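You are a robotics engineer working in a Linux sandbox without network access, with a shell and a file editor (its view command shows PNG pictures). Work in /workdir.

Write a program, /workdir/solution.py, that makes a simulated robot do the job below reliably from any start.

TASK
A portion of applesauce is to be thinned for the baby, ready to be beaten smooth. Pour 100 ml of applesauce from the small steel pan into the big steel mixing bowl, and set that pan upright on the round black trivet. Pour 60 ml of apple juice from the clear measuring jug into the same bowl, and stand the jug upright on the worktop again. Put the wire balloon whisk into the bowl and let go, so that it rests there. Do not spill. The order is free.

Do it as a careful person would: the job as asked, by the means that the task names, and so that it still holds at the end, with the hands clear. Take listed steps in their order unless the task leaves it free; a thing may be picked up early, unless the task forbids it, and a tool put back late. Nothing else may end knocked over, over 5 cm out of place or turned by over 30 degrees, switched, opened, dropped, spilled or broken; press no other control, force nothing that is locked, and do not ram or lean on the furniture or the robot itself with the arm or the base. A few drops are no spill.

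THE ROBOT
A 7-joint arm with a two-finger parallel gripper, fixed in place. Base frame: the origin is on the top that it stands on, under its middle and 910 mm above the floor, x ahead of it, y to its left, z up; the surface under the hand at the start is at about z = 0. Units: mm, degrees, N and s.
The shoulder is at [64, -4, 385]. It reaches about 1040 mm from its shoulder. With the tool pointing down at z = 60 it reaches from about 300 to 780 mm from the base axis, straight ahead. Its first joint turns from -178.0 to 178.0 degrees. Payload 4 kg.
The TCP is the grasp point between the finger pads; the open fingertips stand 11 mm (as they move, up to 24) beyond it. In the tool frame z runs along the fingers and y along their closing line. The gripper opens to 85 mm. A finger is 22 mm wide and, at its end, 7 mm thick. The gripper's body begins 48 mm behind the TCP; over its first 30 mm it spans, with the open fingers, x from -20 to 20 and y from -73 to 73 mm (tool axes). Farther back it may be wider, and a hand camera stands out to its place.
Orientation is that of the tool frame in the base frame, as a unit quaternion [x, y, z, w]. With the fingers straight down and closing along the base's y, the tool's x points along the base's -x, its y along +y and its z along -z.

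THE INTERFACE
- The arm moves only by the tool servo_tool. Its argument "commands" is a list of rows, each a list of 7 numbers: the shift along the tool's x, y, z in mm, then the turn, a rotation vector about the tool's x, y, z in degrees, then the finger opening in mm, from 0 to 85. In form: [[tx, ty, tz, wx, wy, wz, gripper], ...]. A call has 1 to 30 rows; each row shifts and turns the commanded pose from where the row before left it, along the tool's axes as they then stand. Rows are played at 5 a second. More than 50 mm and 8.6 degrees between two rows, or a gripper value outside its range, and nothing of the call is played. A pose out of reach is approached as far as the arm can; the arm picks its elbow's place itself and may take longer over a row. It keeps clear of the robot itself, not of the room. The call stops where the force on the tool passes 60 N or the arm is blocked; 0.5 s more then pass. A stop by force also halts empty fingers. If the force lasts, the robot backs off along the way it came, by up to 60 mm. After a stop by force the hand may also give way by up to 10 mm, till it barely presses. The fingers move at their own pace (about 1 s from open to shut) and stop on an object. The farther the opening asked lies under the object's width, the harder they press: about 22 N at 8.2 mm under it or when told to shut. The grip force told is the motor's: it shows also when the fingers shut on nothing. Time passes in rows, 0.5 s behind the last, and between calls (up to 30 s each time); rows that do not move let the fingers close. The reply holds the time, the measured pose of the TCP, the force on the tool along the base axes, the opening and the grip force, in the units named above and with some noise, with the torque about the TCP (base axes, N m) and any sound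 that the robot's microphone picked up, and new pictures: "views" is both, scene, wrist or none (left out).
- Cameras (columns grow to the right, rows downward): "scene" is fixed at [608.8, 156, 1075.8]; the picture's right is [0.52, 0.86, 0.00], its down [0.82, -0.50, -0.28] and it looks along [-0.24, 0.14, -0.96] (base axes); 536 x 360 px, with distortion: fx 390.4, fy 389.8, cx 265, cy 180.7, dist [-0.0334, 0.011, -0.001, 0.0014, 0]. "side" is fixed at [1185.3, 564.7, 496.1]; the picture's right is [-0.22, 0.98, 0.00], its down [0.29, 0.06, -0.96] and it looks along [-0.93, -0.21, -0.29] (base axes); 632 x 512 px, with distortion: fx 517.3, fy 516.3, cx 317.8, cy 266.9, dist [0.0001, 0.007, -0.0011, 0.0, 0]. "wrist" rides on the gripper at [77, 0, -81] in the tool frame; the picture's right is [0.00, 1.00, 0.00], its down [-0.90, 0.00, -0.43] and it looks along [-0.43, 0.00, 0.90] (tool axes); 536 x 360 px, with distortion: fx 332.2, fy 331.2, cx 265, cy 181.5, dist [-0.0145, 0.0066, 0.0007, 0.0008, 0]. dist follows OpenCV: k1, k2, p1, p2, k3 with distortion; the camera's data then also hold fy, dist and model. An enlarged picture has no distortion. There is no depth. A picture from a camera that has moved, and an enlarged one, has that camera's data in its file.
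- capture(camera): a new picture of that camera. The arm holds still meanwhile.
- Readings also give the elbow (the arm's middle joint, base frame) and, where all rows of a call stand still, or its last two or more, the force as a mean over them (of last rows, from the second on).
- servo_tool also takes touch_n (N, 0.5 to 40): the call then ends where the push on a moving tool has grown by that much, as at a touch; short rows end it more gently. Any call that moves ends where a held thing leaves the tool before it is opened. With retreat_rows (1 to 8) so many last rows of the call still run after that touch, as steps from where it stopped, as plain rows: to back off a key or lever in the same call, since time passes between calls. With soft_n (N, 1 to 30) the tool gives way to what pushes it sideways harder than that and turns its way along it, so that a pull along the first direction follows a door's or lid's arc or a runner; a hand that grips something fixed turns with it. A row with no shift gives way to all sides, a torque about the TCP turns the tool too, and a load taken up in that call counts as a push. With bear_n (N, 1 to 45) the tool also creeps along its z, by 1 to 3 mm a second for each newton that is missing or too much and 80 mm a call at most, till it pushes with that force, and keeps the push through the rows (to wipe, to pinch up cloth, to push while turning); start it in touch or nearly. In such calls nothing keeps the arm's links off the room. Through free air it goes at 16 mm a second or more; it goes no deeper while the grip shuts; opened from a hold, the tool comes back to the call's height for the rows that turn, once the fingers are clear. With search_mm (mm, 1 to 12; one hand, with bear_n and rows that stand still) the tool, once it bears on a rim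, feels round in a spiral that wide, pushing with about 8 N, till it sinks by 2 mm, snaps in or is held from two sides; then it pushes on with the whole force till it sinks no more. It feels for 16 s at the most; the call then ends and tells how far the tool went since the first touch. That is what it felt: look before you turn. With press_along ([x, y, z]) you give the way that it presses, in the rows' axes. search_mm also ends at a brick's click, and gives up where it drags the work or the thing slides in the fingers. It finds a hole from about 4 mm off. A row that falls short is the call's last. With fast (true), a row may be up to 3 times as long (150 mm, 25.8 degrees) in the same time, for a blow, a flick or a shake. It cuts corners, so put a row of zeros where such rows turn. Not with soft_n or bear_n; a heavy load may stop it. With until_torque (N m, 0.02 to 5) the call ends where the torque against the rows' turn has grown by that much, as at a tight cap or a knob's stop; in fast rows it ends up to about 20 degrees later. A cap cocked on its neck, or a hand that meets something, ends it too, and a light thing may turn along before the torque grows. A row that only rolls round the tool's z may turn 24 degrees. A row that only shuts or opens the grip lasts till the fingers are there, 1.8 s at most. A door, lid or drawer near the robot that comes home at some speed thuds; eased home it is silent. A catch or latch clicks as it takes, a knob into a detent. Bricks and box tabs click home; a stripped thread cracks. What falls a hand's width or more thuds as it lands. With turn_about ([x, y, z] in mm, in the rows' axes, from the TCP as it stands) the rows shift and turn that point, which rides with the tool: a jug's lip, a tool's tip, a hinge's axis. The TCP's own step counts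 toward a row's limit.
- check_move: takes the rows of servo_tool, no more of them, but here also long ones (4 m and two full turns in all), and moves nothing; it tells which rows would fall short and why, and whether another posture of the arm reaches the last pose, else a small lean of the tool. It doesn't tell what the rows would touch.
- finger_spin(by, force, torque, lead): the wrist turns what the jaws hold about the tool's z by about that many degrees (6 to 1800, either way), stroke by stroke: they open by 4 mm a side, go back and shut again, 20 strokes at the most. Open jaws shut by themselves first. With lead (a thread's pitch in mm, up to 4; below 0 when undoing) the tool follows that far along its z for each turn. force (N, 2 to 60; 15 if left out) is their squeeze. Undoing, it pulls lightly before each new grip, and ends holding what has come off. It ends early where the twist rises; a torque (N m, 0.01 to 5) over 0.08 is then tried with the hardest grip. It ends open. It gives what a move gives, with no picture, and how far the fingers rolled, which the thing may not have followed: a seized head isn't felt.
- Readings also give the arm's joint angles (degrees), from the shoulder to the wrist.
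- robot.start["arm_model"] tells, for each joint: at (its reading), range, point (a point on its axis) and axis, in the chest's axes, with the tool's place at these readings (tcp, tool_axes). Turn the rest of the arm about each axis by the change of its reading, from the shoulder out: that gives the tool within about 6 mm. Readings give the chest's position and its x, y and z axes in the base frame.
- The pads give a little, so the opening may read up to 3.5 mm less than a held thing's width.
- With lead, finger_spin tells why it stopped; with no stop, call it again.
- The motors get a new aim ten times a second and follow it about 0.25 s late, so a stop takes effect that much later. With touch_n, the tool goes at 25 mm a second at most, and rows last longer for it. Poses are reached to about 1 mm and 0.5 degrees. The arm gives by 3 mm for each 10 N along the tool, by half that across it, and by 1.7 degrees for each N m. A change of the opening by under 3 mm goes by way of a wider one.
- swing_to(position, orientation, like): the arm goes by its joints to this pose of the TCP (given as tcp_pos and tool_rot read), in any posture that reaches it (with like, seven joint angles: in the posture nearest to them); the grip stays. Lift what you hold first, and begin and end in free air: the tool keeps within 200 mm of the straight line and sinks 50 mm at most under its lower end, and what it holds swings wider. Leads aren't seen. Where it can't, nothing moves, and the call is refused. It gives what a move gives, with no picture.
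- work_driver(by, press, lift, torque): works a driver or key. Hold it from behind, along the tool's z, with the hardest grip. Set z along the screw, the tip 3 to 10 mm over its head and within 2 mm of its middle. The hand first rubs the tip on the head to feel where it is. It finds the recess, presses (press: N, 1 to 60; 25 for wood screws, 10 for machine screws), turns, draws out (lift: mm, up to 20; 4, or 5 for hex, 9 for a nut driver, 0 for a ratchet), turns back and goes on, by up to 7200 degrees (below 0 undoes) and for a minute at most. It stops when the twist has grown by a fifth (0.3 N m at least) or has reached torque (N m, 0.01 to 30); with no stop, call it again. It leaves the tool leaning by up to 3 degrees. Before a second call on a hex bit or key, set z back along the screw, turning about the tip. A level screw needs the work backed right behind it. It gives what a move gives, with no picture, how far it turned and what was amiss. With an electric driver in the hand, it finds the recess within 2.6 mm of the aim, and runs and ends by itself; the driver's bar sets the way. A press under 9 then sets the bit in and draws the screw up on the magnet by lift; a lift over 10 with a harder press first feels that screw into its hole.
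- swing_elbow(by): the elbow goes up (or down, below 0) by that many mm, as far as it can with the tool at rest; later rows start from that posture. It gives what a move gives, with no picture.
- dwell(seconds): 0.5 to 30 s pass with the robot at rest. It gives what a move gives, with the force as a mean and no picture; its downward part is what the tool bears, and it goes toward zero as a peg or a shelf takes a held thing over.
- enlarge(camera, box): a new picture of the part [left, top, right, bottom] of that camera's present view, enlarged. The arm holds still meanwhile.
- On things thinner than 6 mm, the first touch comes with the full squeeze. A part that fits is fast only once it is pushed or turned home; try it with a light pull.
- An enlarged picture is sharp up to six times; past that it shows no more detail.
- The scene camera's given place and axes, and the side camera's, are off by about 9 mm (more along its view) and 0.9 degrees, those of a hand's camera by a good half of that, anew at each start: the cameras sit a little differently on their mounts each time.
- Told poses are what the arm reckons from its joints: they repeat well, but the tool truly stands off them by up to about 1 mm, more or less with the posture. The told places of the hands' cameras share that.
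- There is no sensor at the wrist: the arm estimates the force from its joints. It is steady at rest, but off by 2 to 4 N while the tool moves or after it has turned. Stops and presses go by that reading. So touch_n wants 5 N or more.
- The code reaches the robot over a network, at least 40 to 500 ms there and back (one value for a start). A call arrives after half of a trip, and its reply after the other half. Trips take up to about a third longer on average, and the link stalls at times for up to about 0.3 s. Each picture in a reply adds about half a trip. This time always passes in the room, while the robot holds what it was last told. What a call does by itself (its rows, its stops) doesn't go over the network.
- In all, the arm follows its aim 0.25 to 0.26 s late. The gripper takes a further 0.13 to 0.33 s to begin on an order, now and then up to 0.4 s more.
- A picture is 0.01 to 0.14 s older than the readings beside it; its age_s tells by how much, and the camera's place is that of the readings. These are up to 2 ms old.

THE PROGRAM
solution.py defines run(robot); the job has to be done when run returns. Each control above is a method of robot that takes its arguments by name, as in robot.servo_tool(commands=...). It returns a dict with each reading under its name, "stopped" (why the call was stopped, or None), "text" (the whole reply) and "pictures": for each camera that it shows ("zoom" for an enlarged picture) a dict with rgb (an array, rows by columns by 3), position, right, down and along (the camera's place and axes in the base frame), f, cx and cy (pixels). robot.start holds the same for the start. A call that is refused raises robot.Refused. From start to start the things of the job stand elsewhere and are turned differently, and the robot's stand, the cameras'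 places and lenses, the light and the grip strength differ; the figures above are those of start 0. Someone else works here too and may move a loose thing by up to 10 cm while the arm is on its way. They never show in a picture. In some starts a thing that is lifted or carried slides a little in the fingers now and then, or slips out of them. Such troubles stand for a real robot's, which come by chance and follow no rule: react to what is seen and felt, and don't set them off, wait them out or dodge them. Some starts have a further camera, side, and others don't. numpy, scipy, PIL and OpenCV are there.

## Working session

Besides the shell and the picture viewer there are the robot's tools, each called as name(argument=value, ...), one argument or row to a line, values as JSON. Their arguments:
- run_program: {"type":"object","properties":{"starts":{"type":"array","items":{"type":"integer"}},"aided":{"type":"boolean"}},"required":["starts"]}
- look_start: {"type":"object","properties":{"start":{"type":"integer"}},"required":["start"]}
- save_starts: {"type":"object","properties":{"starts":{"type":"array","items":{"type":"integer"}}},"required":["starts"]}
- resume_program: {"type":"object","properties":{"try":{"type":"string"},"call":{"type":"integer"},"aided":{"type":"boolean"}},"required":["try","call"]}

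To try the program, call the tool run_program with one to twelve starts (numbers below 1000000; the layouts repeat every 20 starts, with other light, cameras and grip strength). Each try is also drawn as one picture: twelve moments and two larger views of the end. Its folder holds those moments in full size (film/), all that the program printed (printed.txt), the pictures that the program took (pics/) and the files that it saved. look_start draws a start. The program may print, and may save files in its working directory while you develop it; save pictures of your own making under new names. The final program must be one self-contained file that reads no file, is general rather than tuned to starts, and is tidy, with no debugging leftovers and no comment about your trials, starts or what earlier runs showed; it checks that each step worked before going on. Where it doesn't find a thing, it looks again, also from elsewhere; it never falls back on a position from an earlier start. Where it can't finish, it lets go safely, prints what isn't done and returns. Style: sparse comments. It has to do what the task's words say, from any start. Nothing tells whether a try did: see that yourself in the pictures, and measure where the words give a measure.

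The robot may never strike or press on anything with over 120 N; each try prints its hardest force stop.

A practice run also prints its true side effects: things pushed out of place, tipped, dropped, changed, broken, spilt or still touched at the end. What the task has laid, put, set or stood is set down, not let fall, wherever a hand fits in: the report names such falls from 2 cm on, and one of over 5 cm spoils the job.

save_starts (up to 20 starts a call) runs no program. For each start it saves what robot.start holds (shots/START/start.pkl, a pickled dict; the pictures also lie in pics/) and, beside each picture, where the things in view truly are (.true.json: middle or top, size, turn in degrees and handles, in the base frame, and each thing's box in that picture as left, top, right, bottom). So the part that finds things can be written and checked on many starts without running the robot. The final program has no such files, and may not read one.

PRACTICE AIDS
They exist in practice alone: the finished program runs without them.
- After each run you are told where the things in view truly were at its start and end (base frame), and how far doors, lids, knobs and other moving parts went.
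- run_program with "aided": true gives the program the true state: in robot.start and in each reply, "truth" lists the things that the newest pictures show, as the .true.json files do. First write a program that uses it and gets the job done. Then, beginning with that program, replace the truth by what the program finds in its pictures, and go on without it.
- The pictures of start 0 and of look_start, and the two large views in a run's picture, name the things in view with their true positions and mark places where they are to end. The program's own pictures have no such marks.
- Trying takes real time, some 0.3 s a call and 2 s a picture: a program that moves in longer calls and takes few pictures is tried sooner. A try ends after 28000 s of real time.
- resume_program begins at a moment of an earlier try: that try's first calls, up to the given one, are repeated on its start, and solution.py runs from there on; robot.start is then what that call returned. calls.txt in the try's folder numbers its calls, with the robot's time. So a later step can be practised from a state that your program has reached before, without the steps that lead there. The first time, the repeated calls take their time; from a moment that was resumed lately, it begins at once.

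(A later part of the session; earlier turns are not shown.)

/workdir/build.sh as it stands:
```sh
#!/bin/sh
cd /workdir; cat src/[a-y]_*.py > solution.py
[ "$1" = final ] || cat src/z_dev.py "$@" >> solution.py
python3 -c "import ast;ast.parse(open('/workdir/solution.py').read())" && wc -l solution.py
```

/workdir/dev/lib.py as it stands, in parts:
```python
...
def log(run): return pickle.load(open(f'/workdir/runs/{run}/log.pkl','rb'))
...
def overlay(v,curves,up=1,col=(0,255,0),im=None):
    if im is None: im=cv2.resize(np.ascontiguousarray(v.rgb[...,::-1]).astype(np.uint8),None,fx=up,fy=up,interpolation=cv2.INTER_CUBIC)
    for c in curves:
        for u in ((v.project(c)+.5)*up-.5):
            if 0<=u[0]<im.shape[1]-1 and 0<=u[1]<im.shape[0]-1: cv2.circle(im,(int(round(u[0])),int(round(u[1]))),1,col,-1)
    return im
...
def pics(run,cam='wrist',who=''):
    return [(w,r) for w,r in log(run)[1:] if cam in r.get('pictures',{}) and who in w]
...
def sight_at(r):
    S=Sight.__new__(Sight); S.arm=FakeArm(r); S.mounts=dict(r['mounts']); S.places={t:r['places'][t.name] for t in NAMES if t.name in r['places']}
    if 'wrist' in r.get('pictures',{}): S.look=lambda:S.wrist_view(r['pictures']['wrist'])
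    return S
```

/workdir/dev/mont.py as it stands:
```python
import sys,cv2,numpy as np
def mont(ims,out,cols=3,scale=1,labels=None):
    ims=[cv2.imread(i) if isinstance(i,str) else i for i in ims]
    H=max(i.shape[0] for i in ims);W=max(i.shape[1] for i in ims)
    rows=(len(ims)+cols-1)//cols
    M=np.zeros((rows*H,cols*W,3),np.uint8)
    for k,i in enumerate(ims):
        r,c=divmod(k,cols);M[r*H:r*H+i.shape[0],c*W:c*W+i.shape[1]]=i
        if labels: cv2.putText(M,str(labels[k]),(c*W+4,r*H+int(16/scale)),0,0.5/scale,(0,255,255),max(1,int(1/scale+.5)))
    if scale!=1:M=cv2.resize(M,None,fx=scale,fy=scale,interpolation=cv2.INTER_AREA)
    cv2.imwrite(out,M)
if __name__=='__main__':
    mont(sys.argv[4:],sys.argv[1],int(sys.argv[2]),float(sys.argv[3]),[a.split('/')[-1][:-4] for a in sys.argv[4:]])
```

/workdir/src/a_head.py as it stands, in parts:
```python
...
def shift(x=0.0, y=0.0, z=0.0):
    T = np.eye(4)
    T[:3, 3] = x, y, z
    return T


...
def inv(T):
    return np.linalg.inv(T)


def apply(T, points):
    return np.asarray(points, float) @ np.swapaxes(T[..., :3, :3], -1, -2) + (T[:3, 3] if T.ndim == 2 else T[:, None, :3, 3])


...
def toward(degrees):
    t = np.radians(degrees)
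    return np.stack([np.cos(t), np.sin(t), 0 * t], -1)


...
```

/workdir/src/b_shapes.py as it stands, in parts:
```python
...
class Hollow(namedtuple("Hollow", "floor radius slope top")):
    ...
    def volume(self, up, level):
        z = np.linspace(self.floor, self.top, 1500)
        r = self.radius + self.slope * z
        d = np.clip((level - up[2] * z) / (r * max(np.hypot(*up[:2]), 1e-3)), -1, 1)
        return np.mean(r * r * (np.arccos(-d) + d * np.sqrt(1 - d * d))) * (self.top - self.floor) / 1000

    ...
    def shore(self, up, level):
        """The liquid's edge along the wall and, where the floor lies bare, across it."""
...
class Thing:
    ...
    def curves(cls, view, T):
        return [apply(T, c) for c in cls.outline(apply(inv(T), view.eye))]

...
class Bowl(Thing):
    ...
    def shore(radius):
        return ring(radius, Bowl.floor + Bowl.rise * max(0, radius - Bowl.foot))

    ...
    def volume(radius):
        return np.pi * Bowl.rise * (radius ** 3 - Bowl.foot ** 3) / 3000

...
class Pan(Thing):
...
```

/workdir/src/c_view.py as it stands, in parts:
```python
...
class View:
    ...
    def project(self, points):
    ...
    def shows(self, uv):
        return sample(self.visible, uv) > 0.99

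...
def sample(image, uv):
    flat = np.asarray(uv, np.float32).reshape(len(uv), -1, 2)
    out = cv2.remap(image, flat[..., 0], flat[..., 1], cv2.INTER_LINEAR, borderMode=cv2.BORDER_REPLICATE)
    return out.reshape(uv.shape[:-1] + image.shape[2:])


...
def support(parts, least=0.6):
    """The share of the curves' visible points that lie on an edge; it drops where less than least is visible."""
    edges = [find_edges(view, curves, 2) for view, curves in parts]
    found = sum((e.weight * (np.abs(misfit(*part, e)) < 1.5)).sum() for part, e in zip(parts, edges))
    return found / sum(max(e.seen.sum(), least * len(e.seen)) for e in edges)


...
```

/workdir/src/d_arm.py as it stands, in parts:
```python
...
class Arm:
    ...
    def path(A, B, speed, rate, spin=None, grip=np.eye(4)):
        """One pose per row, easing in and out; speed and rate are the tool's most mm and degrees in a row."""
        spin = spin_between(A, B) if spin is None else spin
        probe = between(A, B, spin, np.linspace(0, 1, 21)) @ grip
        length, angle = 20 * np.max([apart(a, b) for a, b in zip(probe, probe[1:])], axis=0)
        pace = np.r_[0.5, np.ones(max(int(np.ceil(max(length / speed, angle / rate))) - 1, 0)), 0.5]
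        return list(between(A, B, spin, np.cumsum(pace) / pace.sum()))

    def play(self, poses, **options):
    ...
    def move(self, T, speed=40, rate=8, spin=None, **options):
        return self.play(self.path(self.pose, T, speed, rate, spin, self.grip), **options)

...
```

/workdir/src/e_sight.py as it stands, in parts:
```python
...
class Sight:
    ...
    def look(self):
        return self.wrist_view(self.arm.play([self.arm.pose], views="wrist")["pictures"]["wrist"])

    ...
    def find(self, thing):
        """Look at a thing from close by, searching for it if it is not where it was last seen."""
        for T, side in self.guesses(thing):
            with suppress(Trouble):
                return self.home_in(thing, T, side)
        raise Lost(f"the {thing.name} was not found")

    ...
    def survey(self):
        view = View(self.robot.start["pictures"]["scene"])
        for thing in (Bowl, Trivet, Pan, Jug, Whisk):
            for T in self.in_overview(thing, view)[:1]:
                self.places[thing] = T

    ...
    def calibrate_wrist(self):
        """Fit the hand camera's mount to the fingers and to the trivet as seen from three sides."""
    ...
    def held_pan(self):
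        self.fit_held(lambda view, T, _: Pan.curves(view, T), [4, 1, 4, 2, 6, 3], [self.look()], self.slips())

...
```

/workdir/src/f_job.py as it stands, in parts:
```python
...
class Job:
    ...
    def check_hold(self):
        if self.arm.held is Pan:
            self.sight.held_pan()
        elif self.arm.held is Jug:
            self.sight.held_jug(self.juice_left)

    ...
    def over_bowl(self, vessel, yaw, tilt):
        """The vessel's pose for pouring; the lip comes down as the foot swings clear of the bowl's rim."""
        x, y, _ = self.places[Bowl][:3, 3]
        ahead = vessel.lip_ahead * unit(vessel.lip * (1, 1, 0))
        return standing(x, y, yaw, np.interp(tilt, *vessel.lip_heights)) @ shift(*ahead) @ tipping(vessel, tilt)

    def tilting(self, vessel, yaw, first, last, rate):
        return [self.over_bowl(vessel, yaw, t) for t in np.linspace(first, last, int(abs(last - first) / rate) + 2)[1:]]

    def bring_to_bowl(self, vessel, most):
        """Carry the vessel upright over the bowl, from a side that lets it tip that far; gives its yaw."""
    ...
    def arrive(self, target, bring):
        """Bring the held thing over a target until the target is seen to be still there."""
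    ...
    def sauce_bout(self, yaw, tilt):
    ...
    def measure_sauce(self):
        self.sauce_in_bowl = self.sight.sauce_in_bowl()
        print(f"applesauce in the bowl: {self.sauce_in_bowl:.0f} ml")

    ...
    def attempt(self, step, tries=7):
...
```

View /tmp/m.png

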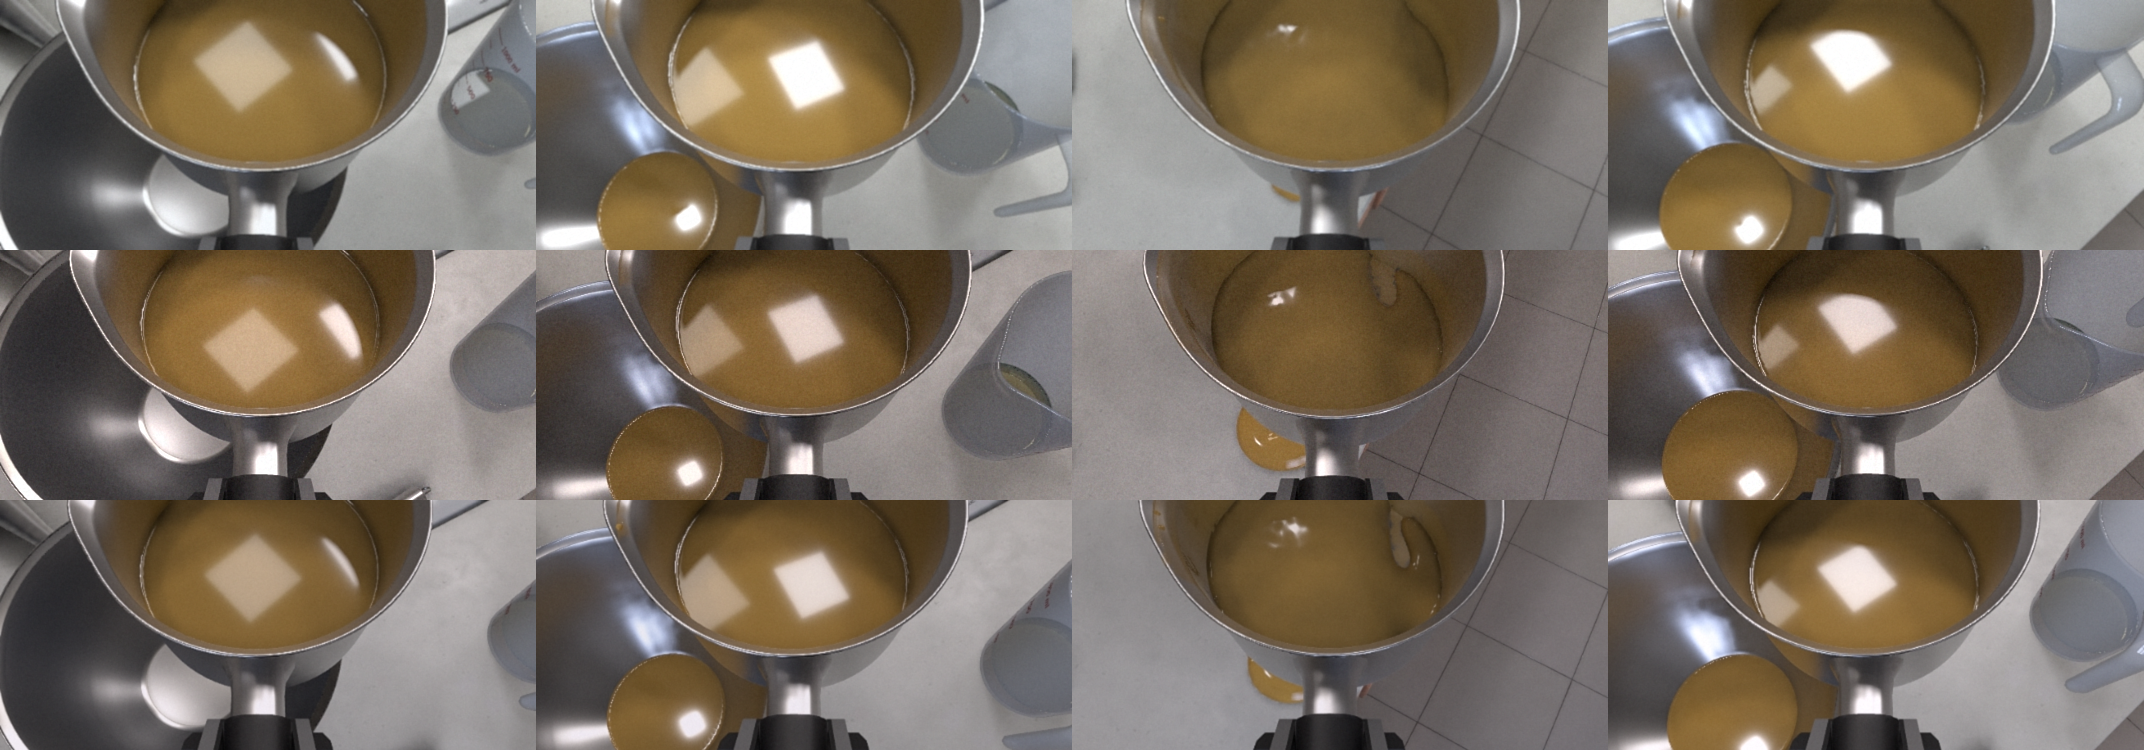

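```bash
cd /workdir/dev; cat > t18.py <<'E'
from lib import *
def pan_level(r, R=63.3):
    S=sight_at(r); S.held_pan(); v=S.look(); T=S.arm.pose
    H=Pan.hollow._replace(radius=R)
    hs=np.arange(4,32,0.1)
    def fit(z): return support([(v,[apply(T,H.shore(T[2,:3],z*T[2,2])[0])])],0.3)
    f=ndimage.gaussian_filter1d([fit(z) for z in hs],6)
    return hs[f.argmax()], f.max(), v, T
if __name__=='__main__':
  ims=[]
  for s in (102,114,109,108,117,119):
    P=pics(f'017_start{s}',who='applesauce')
    print(s,[l.split()[4] for l in open(f'/workdir/runs/017_start{s}/out.txt') if l.startswith('applesauce in')])
    for w,r in P:
        if r['held'] and ('arrive>check' in w or 'measure' in w or 'lift' in w):
            z,f,v,T=pan_level(r)
            print('  ',r['n'],w[-40:],round(z,1),round(f,2),round(Pan.hollow.volume(Z,z)))
            if s==114 and len(ims)<6: ims.append(overlay(v,[apply(T,Pan.hollow.shore(T[2,:3],z)[0][::2])]+Pan.curves(v,T),up=2)[:400,50:950])
  cv2.imwrite('/tmp/m.png',np.vstack([np.hstack(ims[k:k+2]) for k in (0,2,4)]))
E
python3 t18.py
```

```text
102 ['83', '72', '123']
   20 e>take_pan>lift>check_hold>held_pan>look 29.8 0.35 337
   23 ur_sauce>arrive>check_hold>held_pan>look 31.9 0.55 364
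   32 r_sauce>measure_sauce>sauce_in_bowl>look 30.5 0.36 346
   36 ur_sauce>arrive>check_hold>held_pan>look 31.9 0.37 364
   45 r_sauce>measure_sauce>sauce_in_bowl>look 27.1 0.33 303
   49 ur_sauce>arrive>check_hold>held_pan>look 29.4 0.33 332
   58 r_sauce>measure_sauce>sauce_in_bowl>look 11.4 0.38 106
   63 plesauce>arrive>check_hold>held_pan>look 14.8 0.5 149
114 ['84', '74', '61', '151']
   20 e>take_pan>lift>check_hold>held_pan>look 27.8 0.46 312
   23 ur_sauce>arrive>check_hold>held_pan>look 25.1 0.57 278
   32 r_sauce>measure_sauce>sauce_in_bowl>look 28.5 0.4 321
   36 ur_sauce>arrive>check_hold>held_pan>look 26.8 0.4 300
   45 r_sauce>measure_sauce>sauce_in_bowl>look 26.1 0.38 291
   49 ur_sauce>arrive>check_hold>held_pan>look 24.1 0.39 266
   58 r_sauce>measure_sauce>sauce_in_bowl>look 14.3 0.41 142
   62 ur_sauce>arrive>check_hold>held_pan>look 12.3 0.48 117
   71 r_sauce>measure_sauce>sauce_in_bowl>look 15.4 0.39 156
   76 plesauce>arrive>check_hold>held_pan>look 13.9 0.43 137
109 ['85', '73', '122']
   35 e>take_pan>lift>check_hold>held_pan>look 29.6 0.36 335
   38 ur_sauce>arrive>check_hold>held_pan>look 25.2 0.5 280
   47 r_sauce>measure_sauce>sauce_in_bowl>look 30.9 0.31 351
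   51 ur_sauce>arrive>check_hold>held_pan>look 28.0 0.31 315
   60 r_sauce>measure_sauce>sauce_in_bowl>look 30.3 0.29 344
   64 ur_sauce>arrive>check_hold>held_pan>look 28.6 0.29 322
   73 r_sauce>measure_sauce>sauce_in_bowl>look 13.8 0.3 136
   78 plesauce>arrive>check_hold>held_pan>look 16.0 0.43 164
108 ['94', '98']
   38 e>take_pan>lift>check_hold>held_pan>look 29.5 0.36 334
   41 ur_sauce>arrive>check_hold>held_pan>look 23.0 0.49 252
   50 r_sauce>measure_sauce>sauce_in_bowl>look 26.8 0.33 300
   54 ur_sauce>arrive>check_hold>held_pan>look 16.6 0.3 171
   63 r_sauce>measure_sauce>sauce_in_bowl>look 10.7 0.37 97
   68 plesauce>arrive>check_hold>held_pan>look 10.2 0.4 91
117 ['95', '100']
   20 e>take_pan>lift>check_hold>held_pan>look 14.2 0.35 141
   23 ur_sauce>arrive>check_hold>held_pan>look 23.5 0.5 258
   32 r_sauce>measure_sauce>sauce_in_bowl>look 17.1 0.38 178
   36 ur_sauce>arrive>check_hold>held_pan>look 17.0 0.41 176
   45 r_sauce>measure_sauce>sauce_in_bowl>look 29.6 0.28 335
   50 plesauce>arrive>check_hold>held_pan>look 19.4 0.53 207
119 ['83', '112']
   20 e>take_pan>lift>check_hold>held_pan>look 14.6 0.35 146
   23 ur_sauce>arrive>check_hold>held_pan>look 24.2 0.39 267
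   32 r_sauce>measure_sauce>sauce_in_bowl>look 27.0 0.25 302
   36 ur_sauce>arrive>check_hold>held_pan>look 23.2 0.31 254
   45 r_sauce>measure_sauce>sauce_in_bowl>look 5.8 0.33 36
   50 plesauce>arrive>check_hold>held_pan>look 19.5 0.37 208
```

View /tmp/m.png

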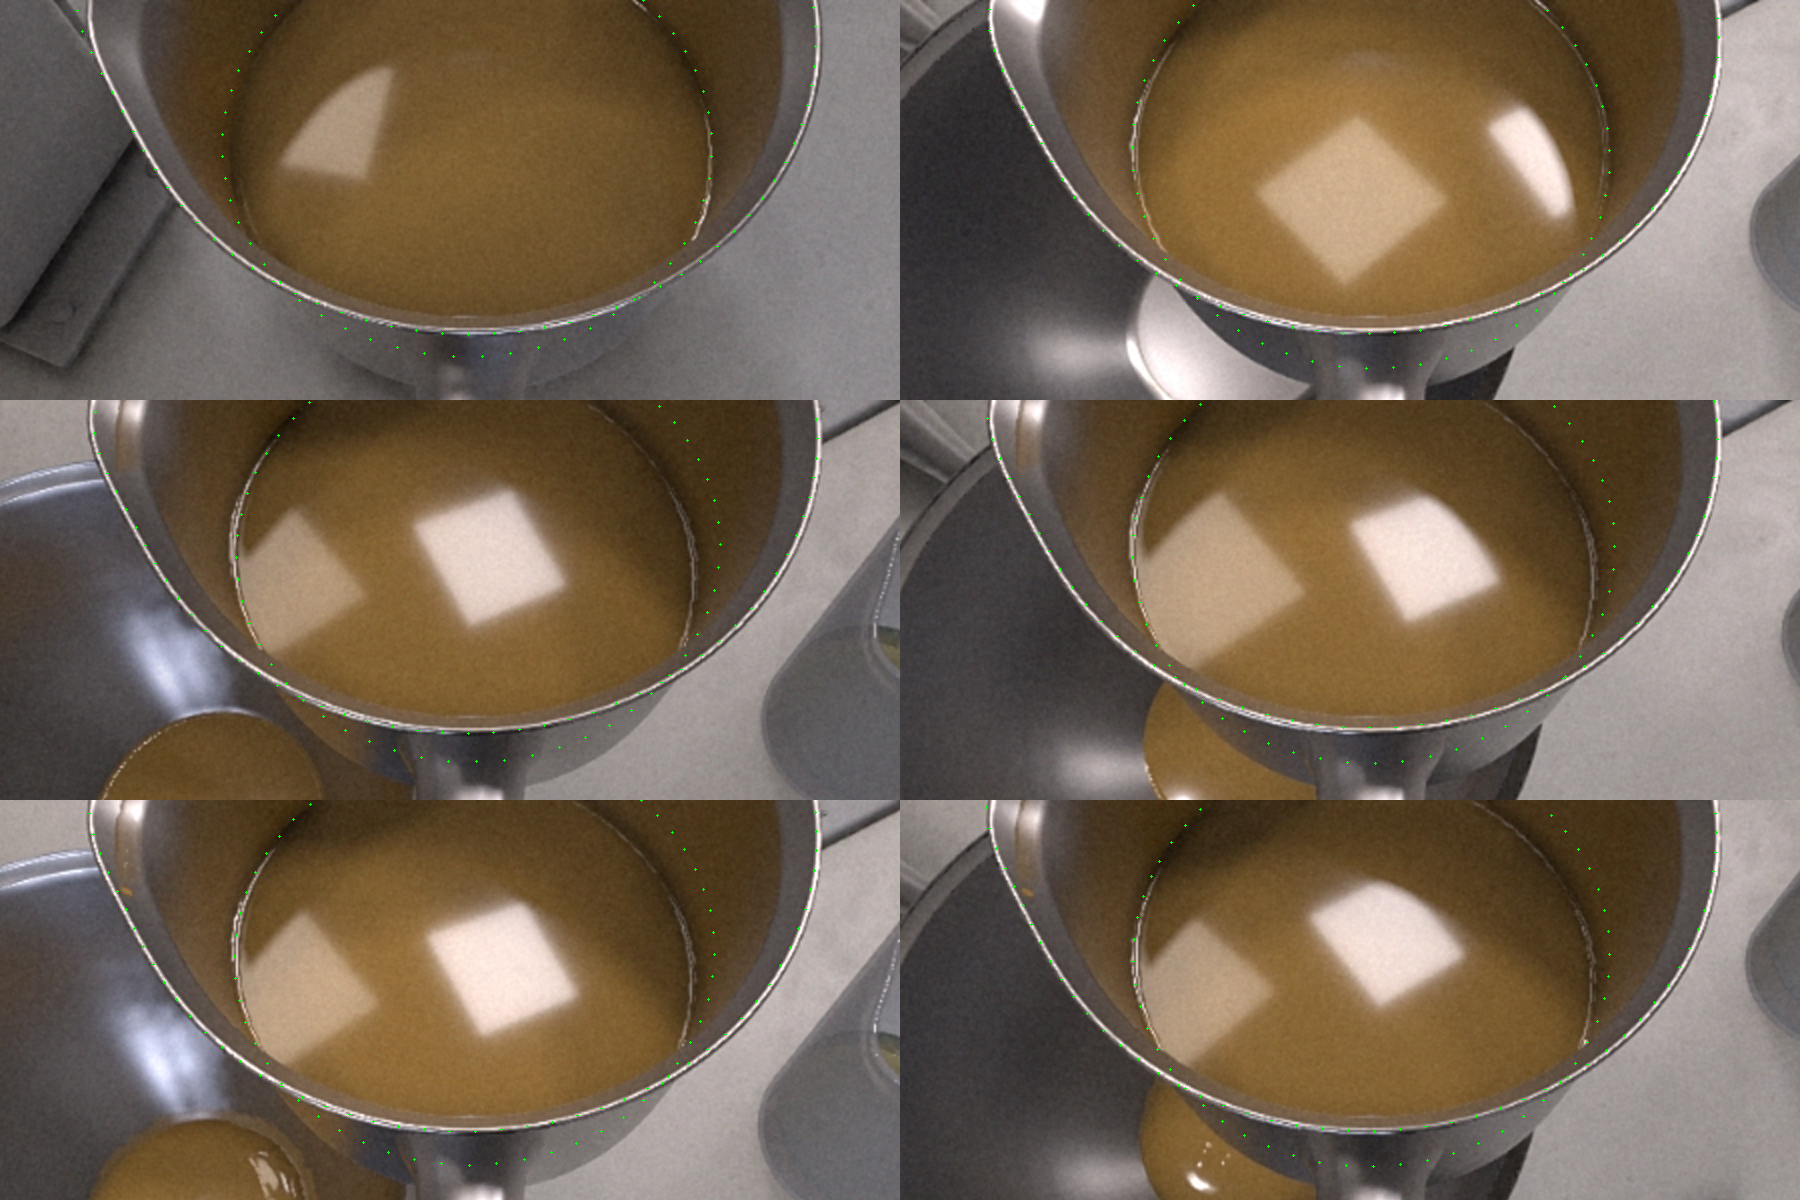

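```bash
cd /workdir/dev; cat > t18.py <<'E'
from lib import *
def pan_level(r, R=63.3):
    S=sight_at(r); S.held_pan(); v=S.look(); T=S.arm.pose
    az=np.arange(-180,180,1.0); hs=np.arange(0,40,0.2)
    P=apply(T,R*toward(az)[None]+hs[:,None,None]*Z)
    uv=v.project(P); g=sample(np.log(v.grey+10),uv)
    eye=apply(inv(T),v.eye); Q=R*toward(az)[None]+hs[:,None,None]*Z
    top=eye+(Q-eye)*((eye[2]-Pan.height)/(eye[2]-Q[...,2]))[...,None]
    ok=v.shows(uv)&(np.hypot(top[...,0],top[...,1])<61)
    e=np.abs(ndimage.gaussian_filter1d(g,4,axis=0,order=2)); e=np.minimum(e/np.median(e[ok]),10)*ok
    e=ndimage.gaussian_filter(e,(3,1))
    best=[]
    h,a,b=np.meshgrid(np.arange(6,30,0.2),np.arange(-8,8.1,1),np.arange(-16,8,0.4),indexing='ij')
    z=h.reshape(-1,1)+a.reshape(-1,1)*np.cos(np.radians(az[::3]))+b.reshape(-1,1)*np.sin(np.radians(az[::3]))
    sc=e[np.rint(z/0.2).astype(int).clip(0,len(hs)-1),np.arange(0,360,3)].mean(1)
    k=sc.argmax(); x=np.array([h.flat[k],a.flat[k],b.flat[k]])
    c=R*toward(az)+(x[0]+toward(az)[:,:2]@x[1:])[:,None]*Z
    return x, sc[k], v, T, c
if __name__=='__main__':
  ims=[]
  for s in (102,114,109,108,117,119,118,112):
    P=pics(f'017_start{s}',who='applesauce')
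    print(s,[l.split()[4] for l in open(f'/workdir/runs/017_start{s}/out.txt') if l.startswith('applesauce in')])
    for w,r in P:
        if r['held'] and ('arrive>check' in w or 'measure' in w or 'lift' in w):
            x,f,v,T,c=pan_level(r)
            print('  ',r['n'],w[-40:-14],x,round(f,2),round(Pan.hollow.volume(Z,x[0])))
            if s==114 and len(ims)<6: ims.append(overlay(v,[apply(T,c[::6])],up=2)[:400,50:950])
  cv2.imwrite('/tmp/m.png',np.vstack([np.hstack(ims[k:k+2]) for k in (0,2,4)]))
E
python3 t18.py
```

```text
102 ['83', '72', '123']
   20 e>take_pan>lift>check_hold [28.4 -8.  -1.2] 1.28 320
   23 ur_sauce>arrive>check_hold [25.6  0.  -4.4] 2.07 285
   32 r_sauce>measure_sauce>sauc [ 19.6  -1.  -12. ] 2.11 209
   36 ur_sauce>arrive>check_hold [ 21.2   1.  -10.4] 1.42 229
   45 r_sauce>measure_sauce>sauc [18.  -2.  -9.2] 1.8 189
   49 ur_sauce>arrive>check_hold [ 19.6   3.  -10.4] 1.67 209
   58 r_sauce>measure_sauce>sauc [15.2  3.  -5.2] 1.72 154
   63 plesauce>arrive>check_hold [18.4 -6.  -4.4] 1.39 194
114 ['84', '74', '61', '151']
   20 e>take_pan>lift>check_hold [25.   6.   3.6] 1.15 277
   23 ur_sauce>arrive>check_hold [24.6  1.  -2.8] 1.98 272
   32 r_sauce>measure_sauce>sauc [ 17.2  -2.  -10.8] 2.21 179
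   36 ur_sauce>arrive>check_hold [17.8  1.  -7.2] 2.08 186
   45 r_sauce>measure_sauce>sauc [15.4 -1.  -8.8] 2.25 156
   49 ur_sauce>arrive>check_hold [15.6  2.  -6.8] 1.97 159
   58 r_sauce>measure_sauce>sauc [14.4  4.  -7.6] 1.68 144
   62 ur_sauce>arrive>check_hold [13.4  8.  -4.4] 2.06 131
   71 r_sauce>measure_sauce>sauc [11.8  3.  -6.8] 1.66 111
   76 plesauce>arrive>check_hold [15.  8.  0.] 1.22 151
109 ['85', '73', '122']
   35 e>take_pan>lift>check_hold [27.8 -6.   0.8] 1.25 312
   38 ur_sauce>arrive>check_hold [24.8  0.  -3.2] 2.18 275
   47 r_sauce>measure_sauce>sauc [ 19.8   1.  -11.6] 2.17 212
   51 ur_sauce>arrive>check_hold [ 20.    3.  -10.4] 2.26 214
   60 r_sauce>measure_sauce>sauc [ 17.2   1.  -10.8] 2.16 179
   64 ur_sauce>arrive>check_hold [ 19.    4.  -10.8] 2.03 202
   73 r_sauce>measure_sauce>sauc [15.   3.  -9.2] 2.15 151
   78 plesauce>arrive>check_hold [18.6 -6.  -2.8] 1.35 197
108 ['94', '98']
   38 e>take_pan>lift>check_hold [28.4  1.  -4.4] 1.06 320
   41 ur_sauce>arrive>check_hold [25.   1.  -1.2] 1.87 277
   50 r_sauce>measure_sauce>sauc [ 18.6   2.  -11.2] 1.67 197
   54 ur_sauce>arrive>check_hold [20.6  5.  -8. ] 1.75 222
   63 r_sauce>measure_sauce>sauc [20.8 -5.  -9.6] 1.38 224
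   68 plesauce>arrive>check_hold [21.  -6.  -6.8] 1.09 227
117 ['95', '100']
   20 e>take_pan>lift>check_hold [29.2 -8.  -1.6] 1.2 330
   23 ur_sauce>arrive>check_hold [23.8  3.   0. ] 1.87 262
   32 r_sauce>measure_sauce>sauc [16.   0.  -7.2] 2.17 164
   36 ur_sauce>arrive>check_hold [19.  3. -6.] 1.36 202
   45 r_sauce>measure_sauce>sauc [ 19.4  -3.  -10.8] 1.65 207
   50 plesauce>arrive>check_hold [22.6 -8.  -6.8] 1.11 247
119 ['83', '112']
   20 e>take_pan>lift>check_hold [29.8 -6.  -0.4] 1.24 337
   23 ur_sauce>arrive>check_hold [23. -5. -4.] 1.7 252
   32 r_sauce>measure_sauce>sauc [16.8 -2.  -6. ] 1.71 174
   36 ur_sauce>arrive>check_hold [20.4  3.  -6. ] 1.49 219
   45 r_sauce>measure_sauce>sauc [16.6 -3.  -4.8] 1.89 171
   50 plesauce>arrive>check_hold [20.2  8.   2.4] 1.56 217
118 ['92', '82', '50', '142']
   20 e>take_pan>lift>check_hold [26.8 -3.   0.4] 1.09 300
   23 ur_sauce>arrive>check_hold [21.6  8.   6.4] 1.78 234
   32 r_sauce>measure_sauce>sauc [16.2  0.  -6.4] 1.88 166
   36 ur_sauce>arrive>check_hold [18.4  2.  -7.2] 1.69 194
   45 r_sauce>measure_sauce>sauc [ 17.4  -3.  -10.4] 1.64 181
   49 ur_sauce>arrive>check_hold [16.6 -1.  -6. ] 1.69 171
   58 r_sauce>measure_sauce>sauc [16.4  2.  -6.8] 1.67 169
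   62 ur_sauce>arrive>check_hold [16.4  4.  -7.6] 1.64 169
   71 r_sauce>measure_sauce>sauc [14.2 -1.  -8. ] 1.55 141
   76 plesauce>arrive>check_hold [14.  8.  2.] 1.11 139
112 ['94', '104']
   20 e>take_pan>lift>check_hold [24.4 -4.   0.4] 1.35 269
   23 ur_sauce>arrive>check_hold [23.2  6.   0.4] 1.58 254
   32 r_sauce>measure_sauce>sauc [15.6  1.  -6. ] 1.75 159
   36 ur_sauce>arrive>check_hold [17.6  8.  -6. ] 1.52 184
   45 r_sauce>measure_sauce>sauc [14.4  0.  -6. ] 1.78 144
   50 plesauce>arrive>check_hold [18.2  8.   5.6] 1.08 191
```

View /tmp/m.png

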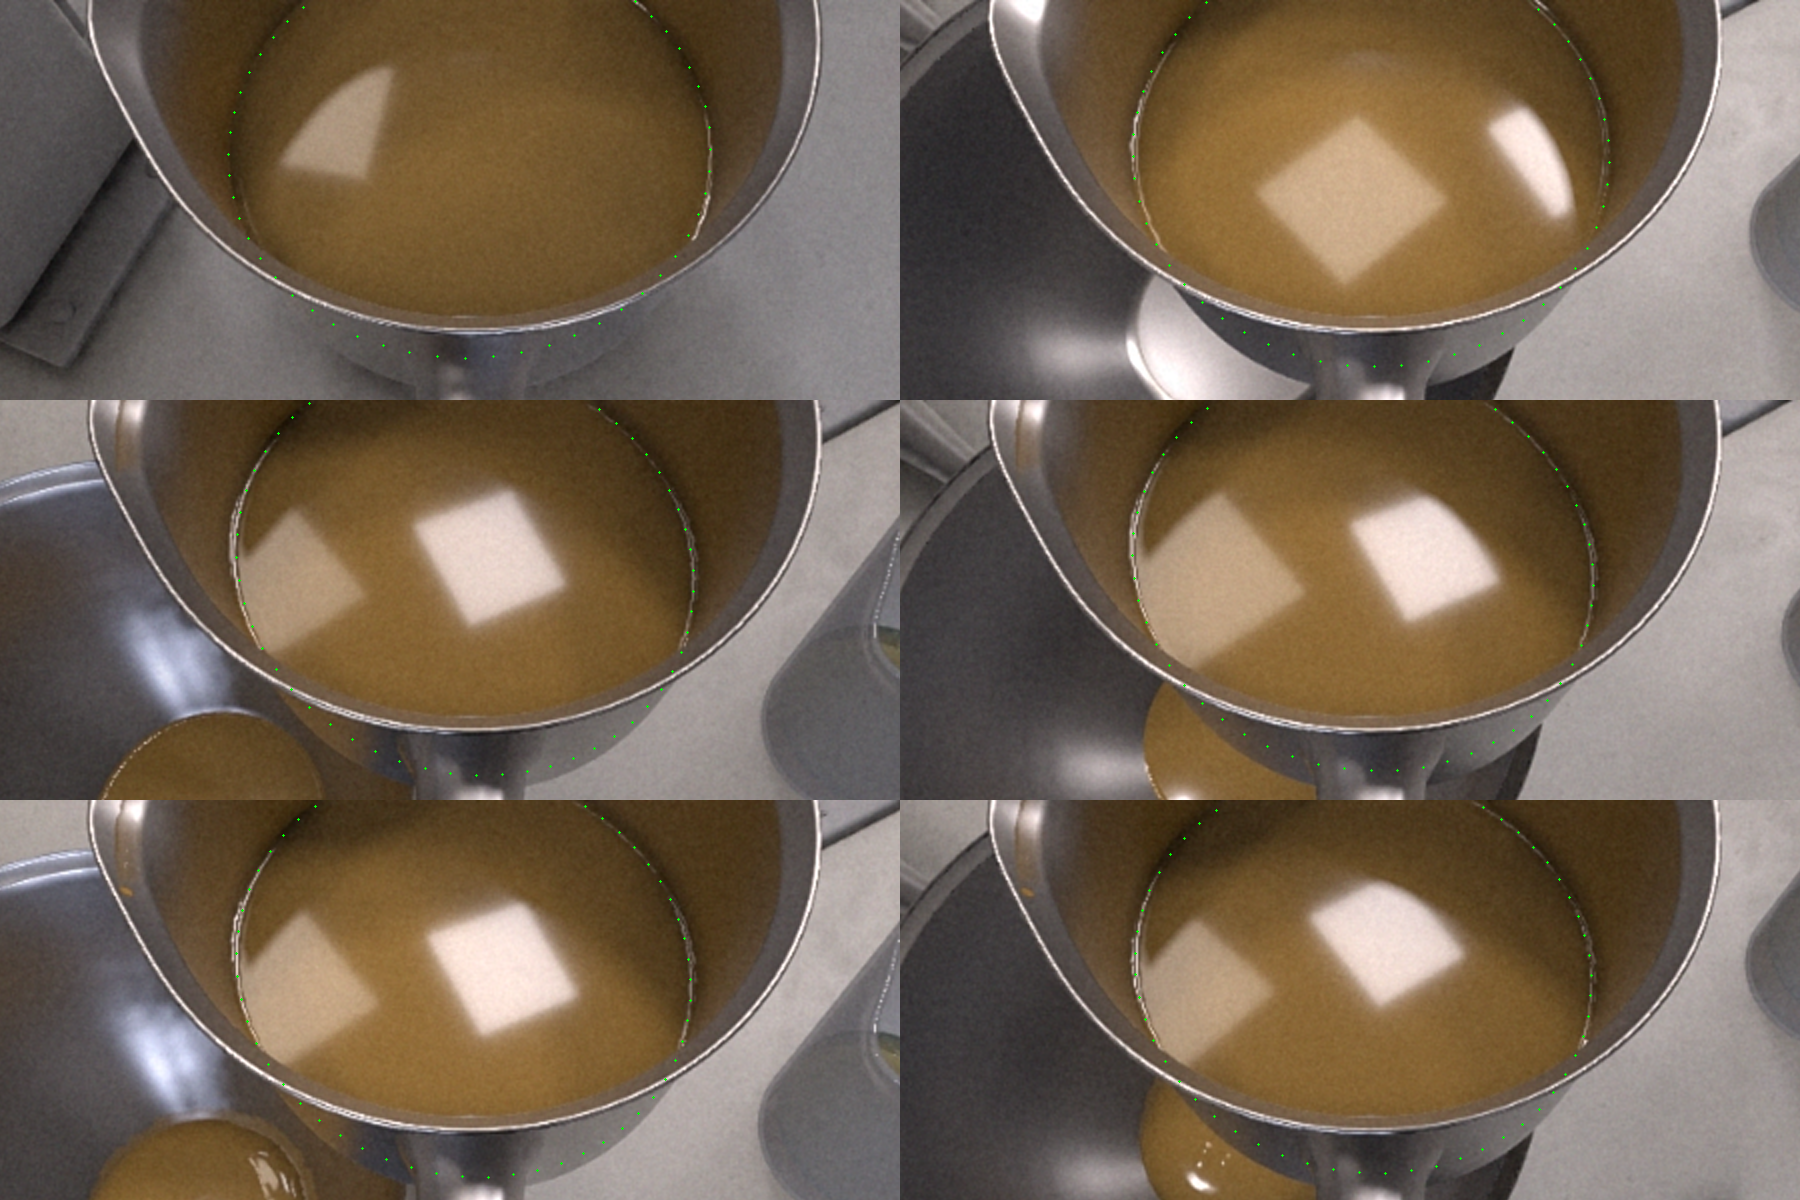

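```bash
cd /workdir; cat > dev/x_cal2.py <<'E'


PLAN = {526.3: (0, [50], 0), 662.7: (1, [50], 1), 503.3: (0, [50, 53], 0), 673.6: (0, [57], 0), 523.4: (1, [50, 52], 1), 409.9: (0, [50], 1)}
def make_job(spy):
    inside, tilts, film = PLAN[round(float(spy.start['pictures']['scene']['position'][0]), 1)]
    class Cal(Job):
        def level(self):
            self.arm.play([self.arm.pose] * 15)
            v = self.sight.look()
            self.robot.enlarge(camera="wrist", box=[40, 0, 200, 150])
            self.robot.enlarge(camera="wrist", box=[310, 0, 470, 150])
        def run(self):
            S, arm = self.sight, self.arm
            S.survey()
            S.calibrate_wrist()
            S.find(Bowl)
            self.attempt(self.take_pan)
            yaw = self.arrive(Bowl, lambda: self.bring_to_bowl(Pan, 68))
            self.level()
            real = self.places[Bowl]
            if not inside:
                self.places[Bowl] = shift(160, -230) @ real
            for tilt in tilts:
                yaw = self.bring_to_bowl(Pan, 68)
                self.check_hold()
                if film:
                    arm.play(arm.path(arm.pose, self.over_bowl(Pan, yaw, 0), 20, 3, grip=arm.grip) + self.tilting(Pan, yaw, 0, 30, 5))
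                    self.check_hold()
                    arm.play(arm.path(arm.pose, self.over_bowl(Pan, yaw, 30), 20, 3, grip=arm.grip) + self.tilting(Pan, yaw, 30, tilt, 2), views="wrist")
                    for _ in range(4):
                        arm.play([arm.pose], views="wrist")
                    arm.play(self.tilting(Pan, yaw, tilt, 30, 5), views="wrist")
                    arm.play(self.tilting(Pan, yaw, 30, 0, 5), views="wrist")
                else:
                    self.sauce_bout(yaw, tilt)
                self.arm.move(self.over_bowl(Pan, yaw, 0) @ shift(-45, 80, 10), speed=20, rate=3)
                if inside:
                    with suppress(Trouble):
                        self.measure_sauce()
                else:
                    S.look()
            self.places[Bowl] = real
            self.bring_to_bowl(Pan, 68)
            self.level()
    return Cal(spy)
E
./build.sh dev/x_cal2.py
```

```text
1593 solution.py
```

run_program(
  starts=[102,110,112,114,117,118],
  aided=true,
)

```text
start 102: the program ran to its end; ended at 112 s after 43 calls; force stops 0; side effects: spilled 28 ml or g; small pan is still touched; something was spilt; picture: runs/019_start102/film.png
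truly, at the start (base frame, mm): milk pan middle [406.0, -24.0, 49.0], turned -103.0 degrees; steel mixing bowl middle [310.0, 390.0, 63.0], turned -90.0 degrees; trivet top [130.0, 610.0, 18.0], turned -90.0 degrees; measuring jug middle [407.0, 702.0, 73.0], turned -22.0 degrees; main worktop top [110.0, 114.0, 0.0], turned -90.0 degrees; whisk middle [510.0, 420.0, 27.0], turned -90.0 degrees; potato masher middle [-76.0, 500.0, 29.0], turned -90.0 degrees; hand blender middle [-9.0, 279.0, 30.0], turned 112.0 degrees; blender button middle [-130.0, 231.0, 58.0], slid to -0.0 (shut 0.0, open 3.0); blender rotor middle [157.0, 346.0, 32.0], turned to 0.0 degrees (shut 0.0, open 360.0); trivet middle [130.0, 610.0, 9.0], turned -90.0 degrees
truly, at the end (base frame, mm): milk pan middle [414.0, 394.0, 221.0], turned -38.0 degrees; steel mixing bowl middle [310.0, 390.0, 63.0], turned -90.0 degrees; trivet top [130.0, 610.0, 18.0], turned -90.0 degrees; measuring jug middle [407.0, 702.0, 73.0], turned -22.0 degrees; main worktop top [110.0, 114.0, 0.0], turned -90.0 degrees; whisk middle [510.0, 420.0, 27.0], turned -90.0 degrees; blender rotor middle [157.0, 346.0, 32.0], turned to 0.0 degrees (shut 0.0, open 360.0); blender plug middle [220.0, 53.0, 69.0], turned 180.0 degrees
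truly, parts that move: blender button slides from 0 (shut) to 3 (open) mm: -0 at the start, -0 to -0 on the way, -0 at the end; blender rotor turns from 0 (shut) to 360 (open) degrees: 0 at the start, 0 to 0 on the way, 0 at the end; front right burner knob turns from 0 (shut) to 245 (open) degrees: 230 at the start, 230 to 230 on the way, 230 at the end; back right burner knob turns from 0 (shut) to 245 (open) degrees: 0 at the start, 0 to 0 on the way, 0 at the end; dial turns from 0 (shut) to 355 (open) degrees: 0 at the start, 0 to 0 on the way, 0 at the end
end 43 111.8

start 110: the program ran to its end; ended at 114 s after 47 calls; force stops 0; side effects: spilled 30 ml or g; small pan is still touched; something was spilt; picture: runs/019_start110/film.png
truly, at the start (base frame, mm): milk pan middle [430.0, 139.0, 49.0], turned -10.0 degrees; steel mixing bowl middle [310.0, 390.0, 63.0], turned -90.0 degrees; trivet top [130.0, 610.0, 18.0], turned -90.0 degrees; measuring jug middle [380.0, 715.0, 73.0], turned 46.0 degrees; main worktop top [110.0, 114.0, 0.0], turned -90.0 degrees; whisk middle [514.0, 436.0, 27.0], turned -78.0 degrees
truly, at the end (base frame, mm): milk pan middle [412.0, 391.0, 221.0], turned -40.0 degrees; steel mixing bowl middle [310.0, 390.0, 63.0], turned -90.0 degrees; trivet top [130.0, 610.0, 18.0], turned -90.0 degrees; measuring jug middle [380.0, 715.0, 73.0], turned 46.0 degrees; main worktop top [110.0, 114.0, 0.0], turned -90.0 degrees; whisk middle [514.0, 436.0, 27.0], turned -78.0 degrees; blender plug middle [220.0, 53.0, 69.0], turned 180.0 degrees
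truly, parts that move: front right burner knob turns from 0 (shut) to 245 (open) degrees: 230 at the start, 230 to 230 on the way, 230 at the end; back right burner knob turns from 0 (shut) to 245 (open) degrees: 0 at the start, 0 to 0 on the way, 0 at the end; blender button slides from 0 (shut) to 3 (open) mm: -0 at the start, -0 to -0 on the way, -0 at the end; blender rotor turns from 0 (shut) to 360 (open) degrees: 0 at the start, 0 to 0 on the way, 0 at the end
end 47 113.3

start 112: the program ran to its end; ended at 135 s after 52 calls; force stops 0; side effects: spilled 50 ml or g; small pan is still touched; something was spilt; picture: runs/019_start112/film.png
truly, at the start (base frame, mm): milk pan middle [452.0, 88.0, 49.0], turned -39.0 degrees; steel mixing bowl middle [310.0, 440.0, 63.0], turned -90.0 degrees; trivet top [130.0, 660.0, 18.0], turned -90.0 degrees; measuring jug middle [395.0, 745.0, 73.0], turned 36.0 degrees; main worktop top [110.0, 164.0, 0.0], turned -90.0 degrees; whisk middle [510.0, 470.0, 27.0], turned -90.0 degrees; blender plug middle [220.0, 103.0, 69.0], turned 180.0 degrees
truly, at the end (base frame, mm): milk pan middle [407.0, 423.0, 219.0], turned -51.0 degrees; steel mixing bowl middle [310.0, 440.0, 63.0], turned -90.0 degrees; trivet top [130.0, 660.0, 18.0], turned -90.0 degrees; measuring jug middle [395.0, 745.0, 73.0], turned 36.0 degrees; main worktop top [110.0, 164.0, 0.0], turned -90.0 degrees; whisk middle [510.0, 470.0, 27.0], turned -90.0 degrees; blender plug middle [220.0, 103.0, 69.0], turned 180.0 degrees
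truly, parts that move: front right burner knob turns from 0 (shut) to 245 (open) degrees: 230 at the start, 230 to 230 on the way, 230 at the end; blender button slides from 0 (shut) to 3 (open) mm: -0 at the start, -0 to -0 on the way, -0 at the end; blender rotor turns from 0 (shut) to 360 (open) degrees: 0 at the start, 0 to 0 on the way, 0 at the end; dial turns from 0 (shut) to 355 (open) degrees: 0 at the start, 0 to 0 on the way, 0 at the end
end 52 135.2

start 114: the program ran to its end; ended at 103 s after 48 calls; force stops 0; side effects: small pan is still touched; picture: runs/019_start114/film.png
truly, at the start (base frame, mm): milk pan middle [424.0, -30.0, 49.0], turned -67.0 degrees; steel mixing bowl middle [310.0, 390.0, 63.0], turned -90.0 degrees; trivet top [130.0, 610.0, 18.0], turned -90.0 degrees; measuring jug middle [441.0, 726.0, 73.0], turned 76.0 degrees; main worktop top [110.0, 114.0, 0.0], turned -90.0 degrees; whisk middle [510.0, 420.0, 27.0], turned -90.0 degrees
truly, at the end (base frame, mm): milk pan middle [409.0, 408.0, 220.0], turned -30.0 degrees; steel mixing bowl middle [310.0, 390.0, 63.0], turned -90.0 degrees; trivet top [130.0, 610.0, 18.0], turned -90.0 degrees; measuring jug middle [441.0, 726.0, 73.0], turned 76.0 degrees; main worktop top [110.0, 114.0, 0.0], turned -90.0 degrees; whisk middle [510.0, 420.0, 27.0], turned -90.0 degrees; blender plug middle [220.0, 53.0, 69.0], turned 180.0 degrees; trivet middle [130.0, 610.0, 9.0], turned -90.0 degrees
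truly, parts that move: front right burner knob turns from 0 (shut) to 245 (open) degrees: 230 at the start, 230 to 230 on the way, 230 at the end; blender button slides from 0 (shut) to 3 (open) mm: -0 at the start, -0 to -0 on the way, -0 at the end; blender rotor turns from 0 (shut) to 360 (open) degrees: 0 at the start, 0 to 0 on the way, 0 at the end; dial turns from 0 (shut) to 355 (open) degrees: 0 at the start, 0 to 0 on the way, 0 at the end
applesauce in the bowl: 83 ml
end 48 103.0

start 117: the program ran to its end; ended at 118 s after 43 calls; force stops 0; side effects: spilled 68 ml or g; small pan is still touched; something was spilt; picture: runs/019_start117/film.png
truly, at the start (base frame, mm): milk pan middle [424.0, 56.0, 49.0], turned -95.0 degrees; steel mixing bowl middle [310.0, 390.0, 63.0], turned -90.0 degrees; trivet top [130.0, 610.0, 18.0], turned -90.0 degrees; measuring jug middle [414.0, 692.0, 73.0], turned 56.0 degrees; main worktop top [110.0, 114.0, 0.0], turned -90.0 degrees; whisk middle [510.0, 420.0, 27.0], turned -90.0 degrees; blender rotor middle [157.0, 346.0, 32.0], turned to 0.0 degrees (shut 0.0, open 360.0); trivet middle [130.0, 610.0, 9.0], turned -90.0 degrees
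truly, at the end (base frame, mm): milk pan middle [408.0, 389.0, 221.0], turned -40.0 degrees; steel mixing bowl middle [310.0, 390.0, 63.0], turned -90.0 degrees; trivet top [130.0, 610.0, 18.0], turned -90.0 degrees; measuring jug middle [414.0, 692.0, 73.0], turned 56.0 degrees; main worktop top [110.0, 114.0, 0.0], turned -90.0 degrees; whisk middle [510.0, 420.0, 27.0], turned -90.0 degrees; blender rotor middle [157.0, 346.0, 32.0], turned to 0.0 degrees (shut 0.0, open 360.0); blender plug middle [220.0, 53.0, 69.0], turned 180.0 degrees; trivet middle [130.0, 610.0, 9.0], turned -90.0 degrees
truly, parts that move: blender rotor turns from 0 (shut) to 360 (open) degrees: 0 at the start, 0 to 0 on the way, 0 at the end; front right burner knob turns from 0 (shut) to 245 (open) degrees: 230 at the start, 230 to 230 on the way, 230 at the end; back right burner knob turns from 0 (shut) to 245 (open) degrees: 0 at the start, 0 to 0 on the way, 0 at the end; blender button slides from 0 (shut) to 3 (open) mm: -0 at the start, -0 to -0 on the way, -0 at the end; dial turns from 0 (shut) to 355 (open) degrees: 0 at the start, 0 to 0 on the way, 0 at the end
end 43 117.8

start 118: the program ran to its end; ended at 128 s after 62 calls; force stops 0; side effects: small pan is still touched; picture: runs/019_start118/film.png
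truly, at the start (base frame, mm): milk pan middle [398.0, 28.0, 49.0], turned -70.0 degrees; steel mixing bowl middle [310.0, 390.0, 63.0], turned -90.0 degrees; trivet top [130.0, 610.0, 18.0], turned -90.0 degrees; measuring jug middle [422.0, 709.0, 73.0], turned -24.0 degrees; main worktop top [110.0, 114.0, 0.0], turned -90.0 degrees; whisk middle [510.0, 420.0, 27.0], turned -90.0 degrees
truly, at the end (base frame, mm): milk pan middle [410.0, 390.0, 221.0], turned -40.0 degrees; steel mixing bowl middle [310.0, 390.0, 63.0], turned -90.0 degrees; trivet top [130.0, 610.0, 18.0], turned -90.0 degrees; measuring jug middle [422.0, 709.0, 73.0], turned -24.0 degrees; main worktop top [110.0, 114.0, 0.0], turned -90.0 degrees; whisk middle [510.0, 420.0, 27.0], turned -90.0 degrees; blender plug middle [220.0, 53.0, 69.0], turned 180.0 degrees; trivet middle [130.0, 610.0, 9.0], turned -90.0 degrees
truly, parts that move: front right burner knob turns from 0 (shut) to 245 (open) degrees: 230 at the start, 230 to 230 on the way, 230 at the end; blender button slides from 0 (shut) to 3 (open) mm: -0 at the start, -0 to -0 on the way, -0 at the end; dial turns from 0 (shut) to 355 (open) degrees: 0 at the start, 0 to 0 on the way, 0 at the end
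applesauce in the bowl: 97 ml
applesauce in the bowl: 103 ml
end 62 127.8
```

```bash
cd /workdir/dev; cat > t19.py <<'E'
from t18 import *
rows=[]
for s in (102,110,112,114,117,118):
    P=pics(f'019_start{s}')
    print(s,[ (round(r['time'],1),t.get('tilt')) for w,r in P for t in r.get('truth',[]) if 'pan' in t['name'] and t.get('tilt',0)>20])
    for w,r in P:
        if 'level' in w:
            x,f,v,T,c=pan_level(r); print('   ',x,round(f,2),round(Pan.hollow.volume(Z,x[0])))
    if s in (110,114):
        F=[bgr(r)[:260,:480] for w,r in P[-10:]]
        rows+=[np.hstack([F[k] for k in (0,1,2,4)]),np.hstack([F[k] for k in (6,7,8,9)])]
cv2.imwrite('/tmp/m.png',np.vstack(rows))
E
python3 t19.py
```

```text
102 [(88.1, 32)]
    [23.4  4.   2. ] 2.14 257
    [11.4 -4.  -7.6] 1.26 106
110 [(91.9, 29), (95.4, 50), (96.3, 50), (97.2, 50), (98.0, 50), (98.9, 50), (100.7, 30)]
    [23.6 -2.  -2.8] 2.52 259
    [ 17.2  -6.  -11.2] 1.78 179
112 [(90.9, 31), (112.0, 29)]
    [25.   4.   0.4] 1.08 277
    [16. -4. -8.] 2.12 164
114 [(83.2, 29), (86.9, 48), (87.7, 48), (88.5, 48), (89.3, 48), (90.1, 48), (92.0, 28)]
    [24.8  1.  -2.8] 1.95 275
    [ 17.4  -1.  -10. ] 2.02 181
117 [(94.6, 30)]
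    [23.6  4.   0. ] 1.99 259
    [17.8  4.  -9.2] 1.24 186
118 [(84.3, 31), (88.2, 49), (89.4, 49), (90.6, 49), (91.7, 49), (92.8, 49), (94.6, 29), (106.8, 29), (110.5, 51), (111.5, 51), (112.4, 51), (113.3, 51), (114.3, 51), (116.1, 29)]
    [23.   8.   1.6] 1.88 252
    [17.4  1.  -6. ] 1.42 181
```

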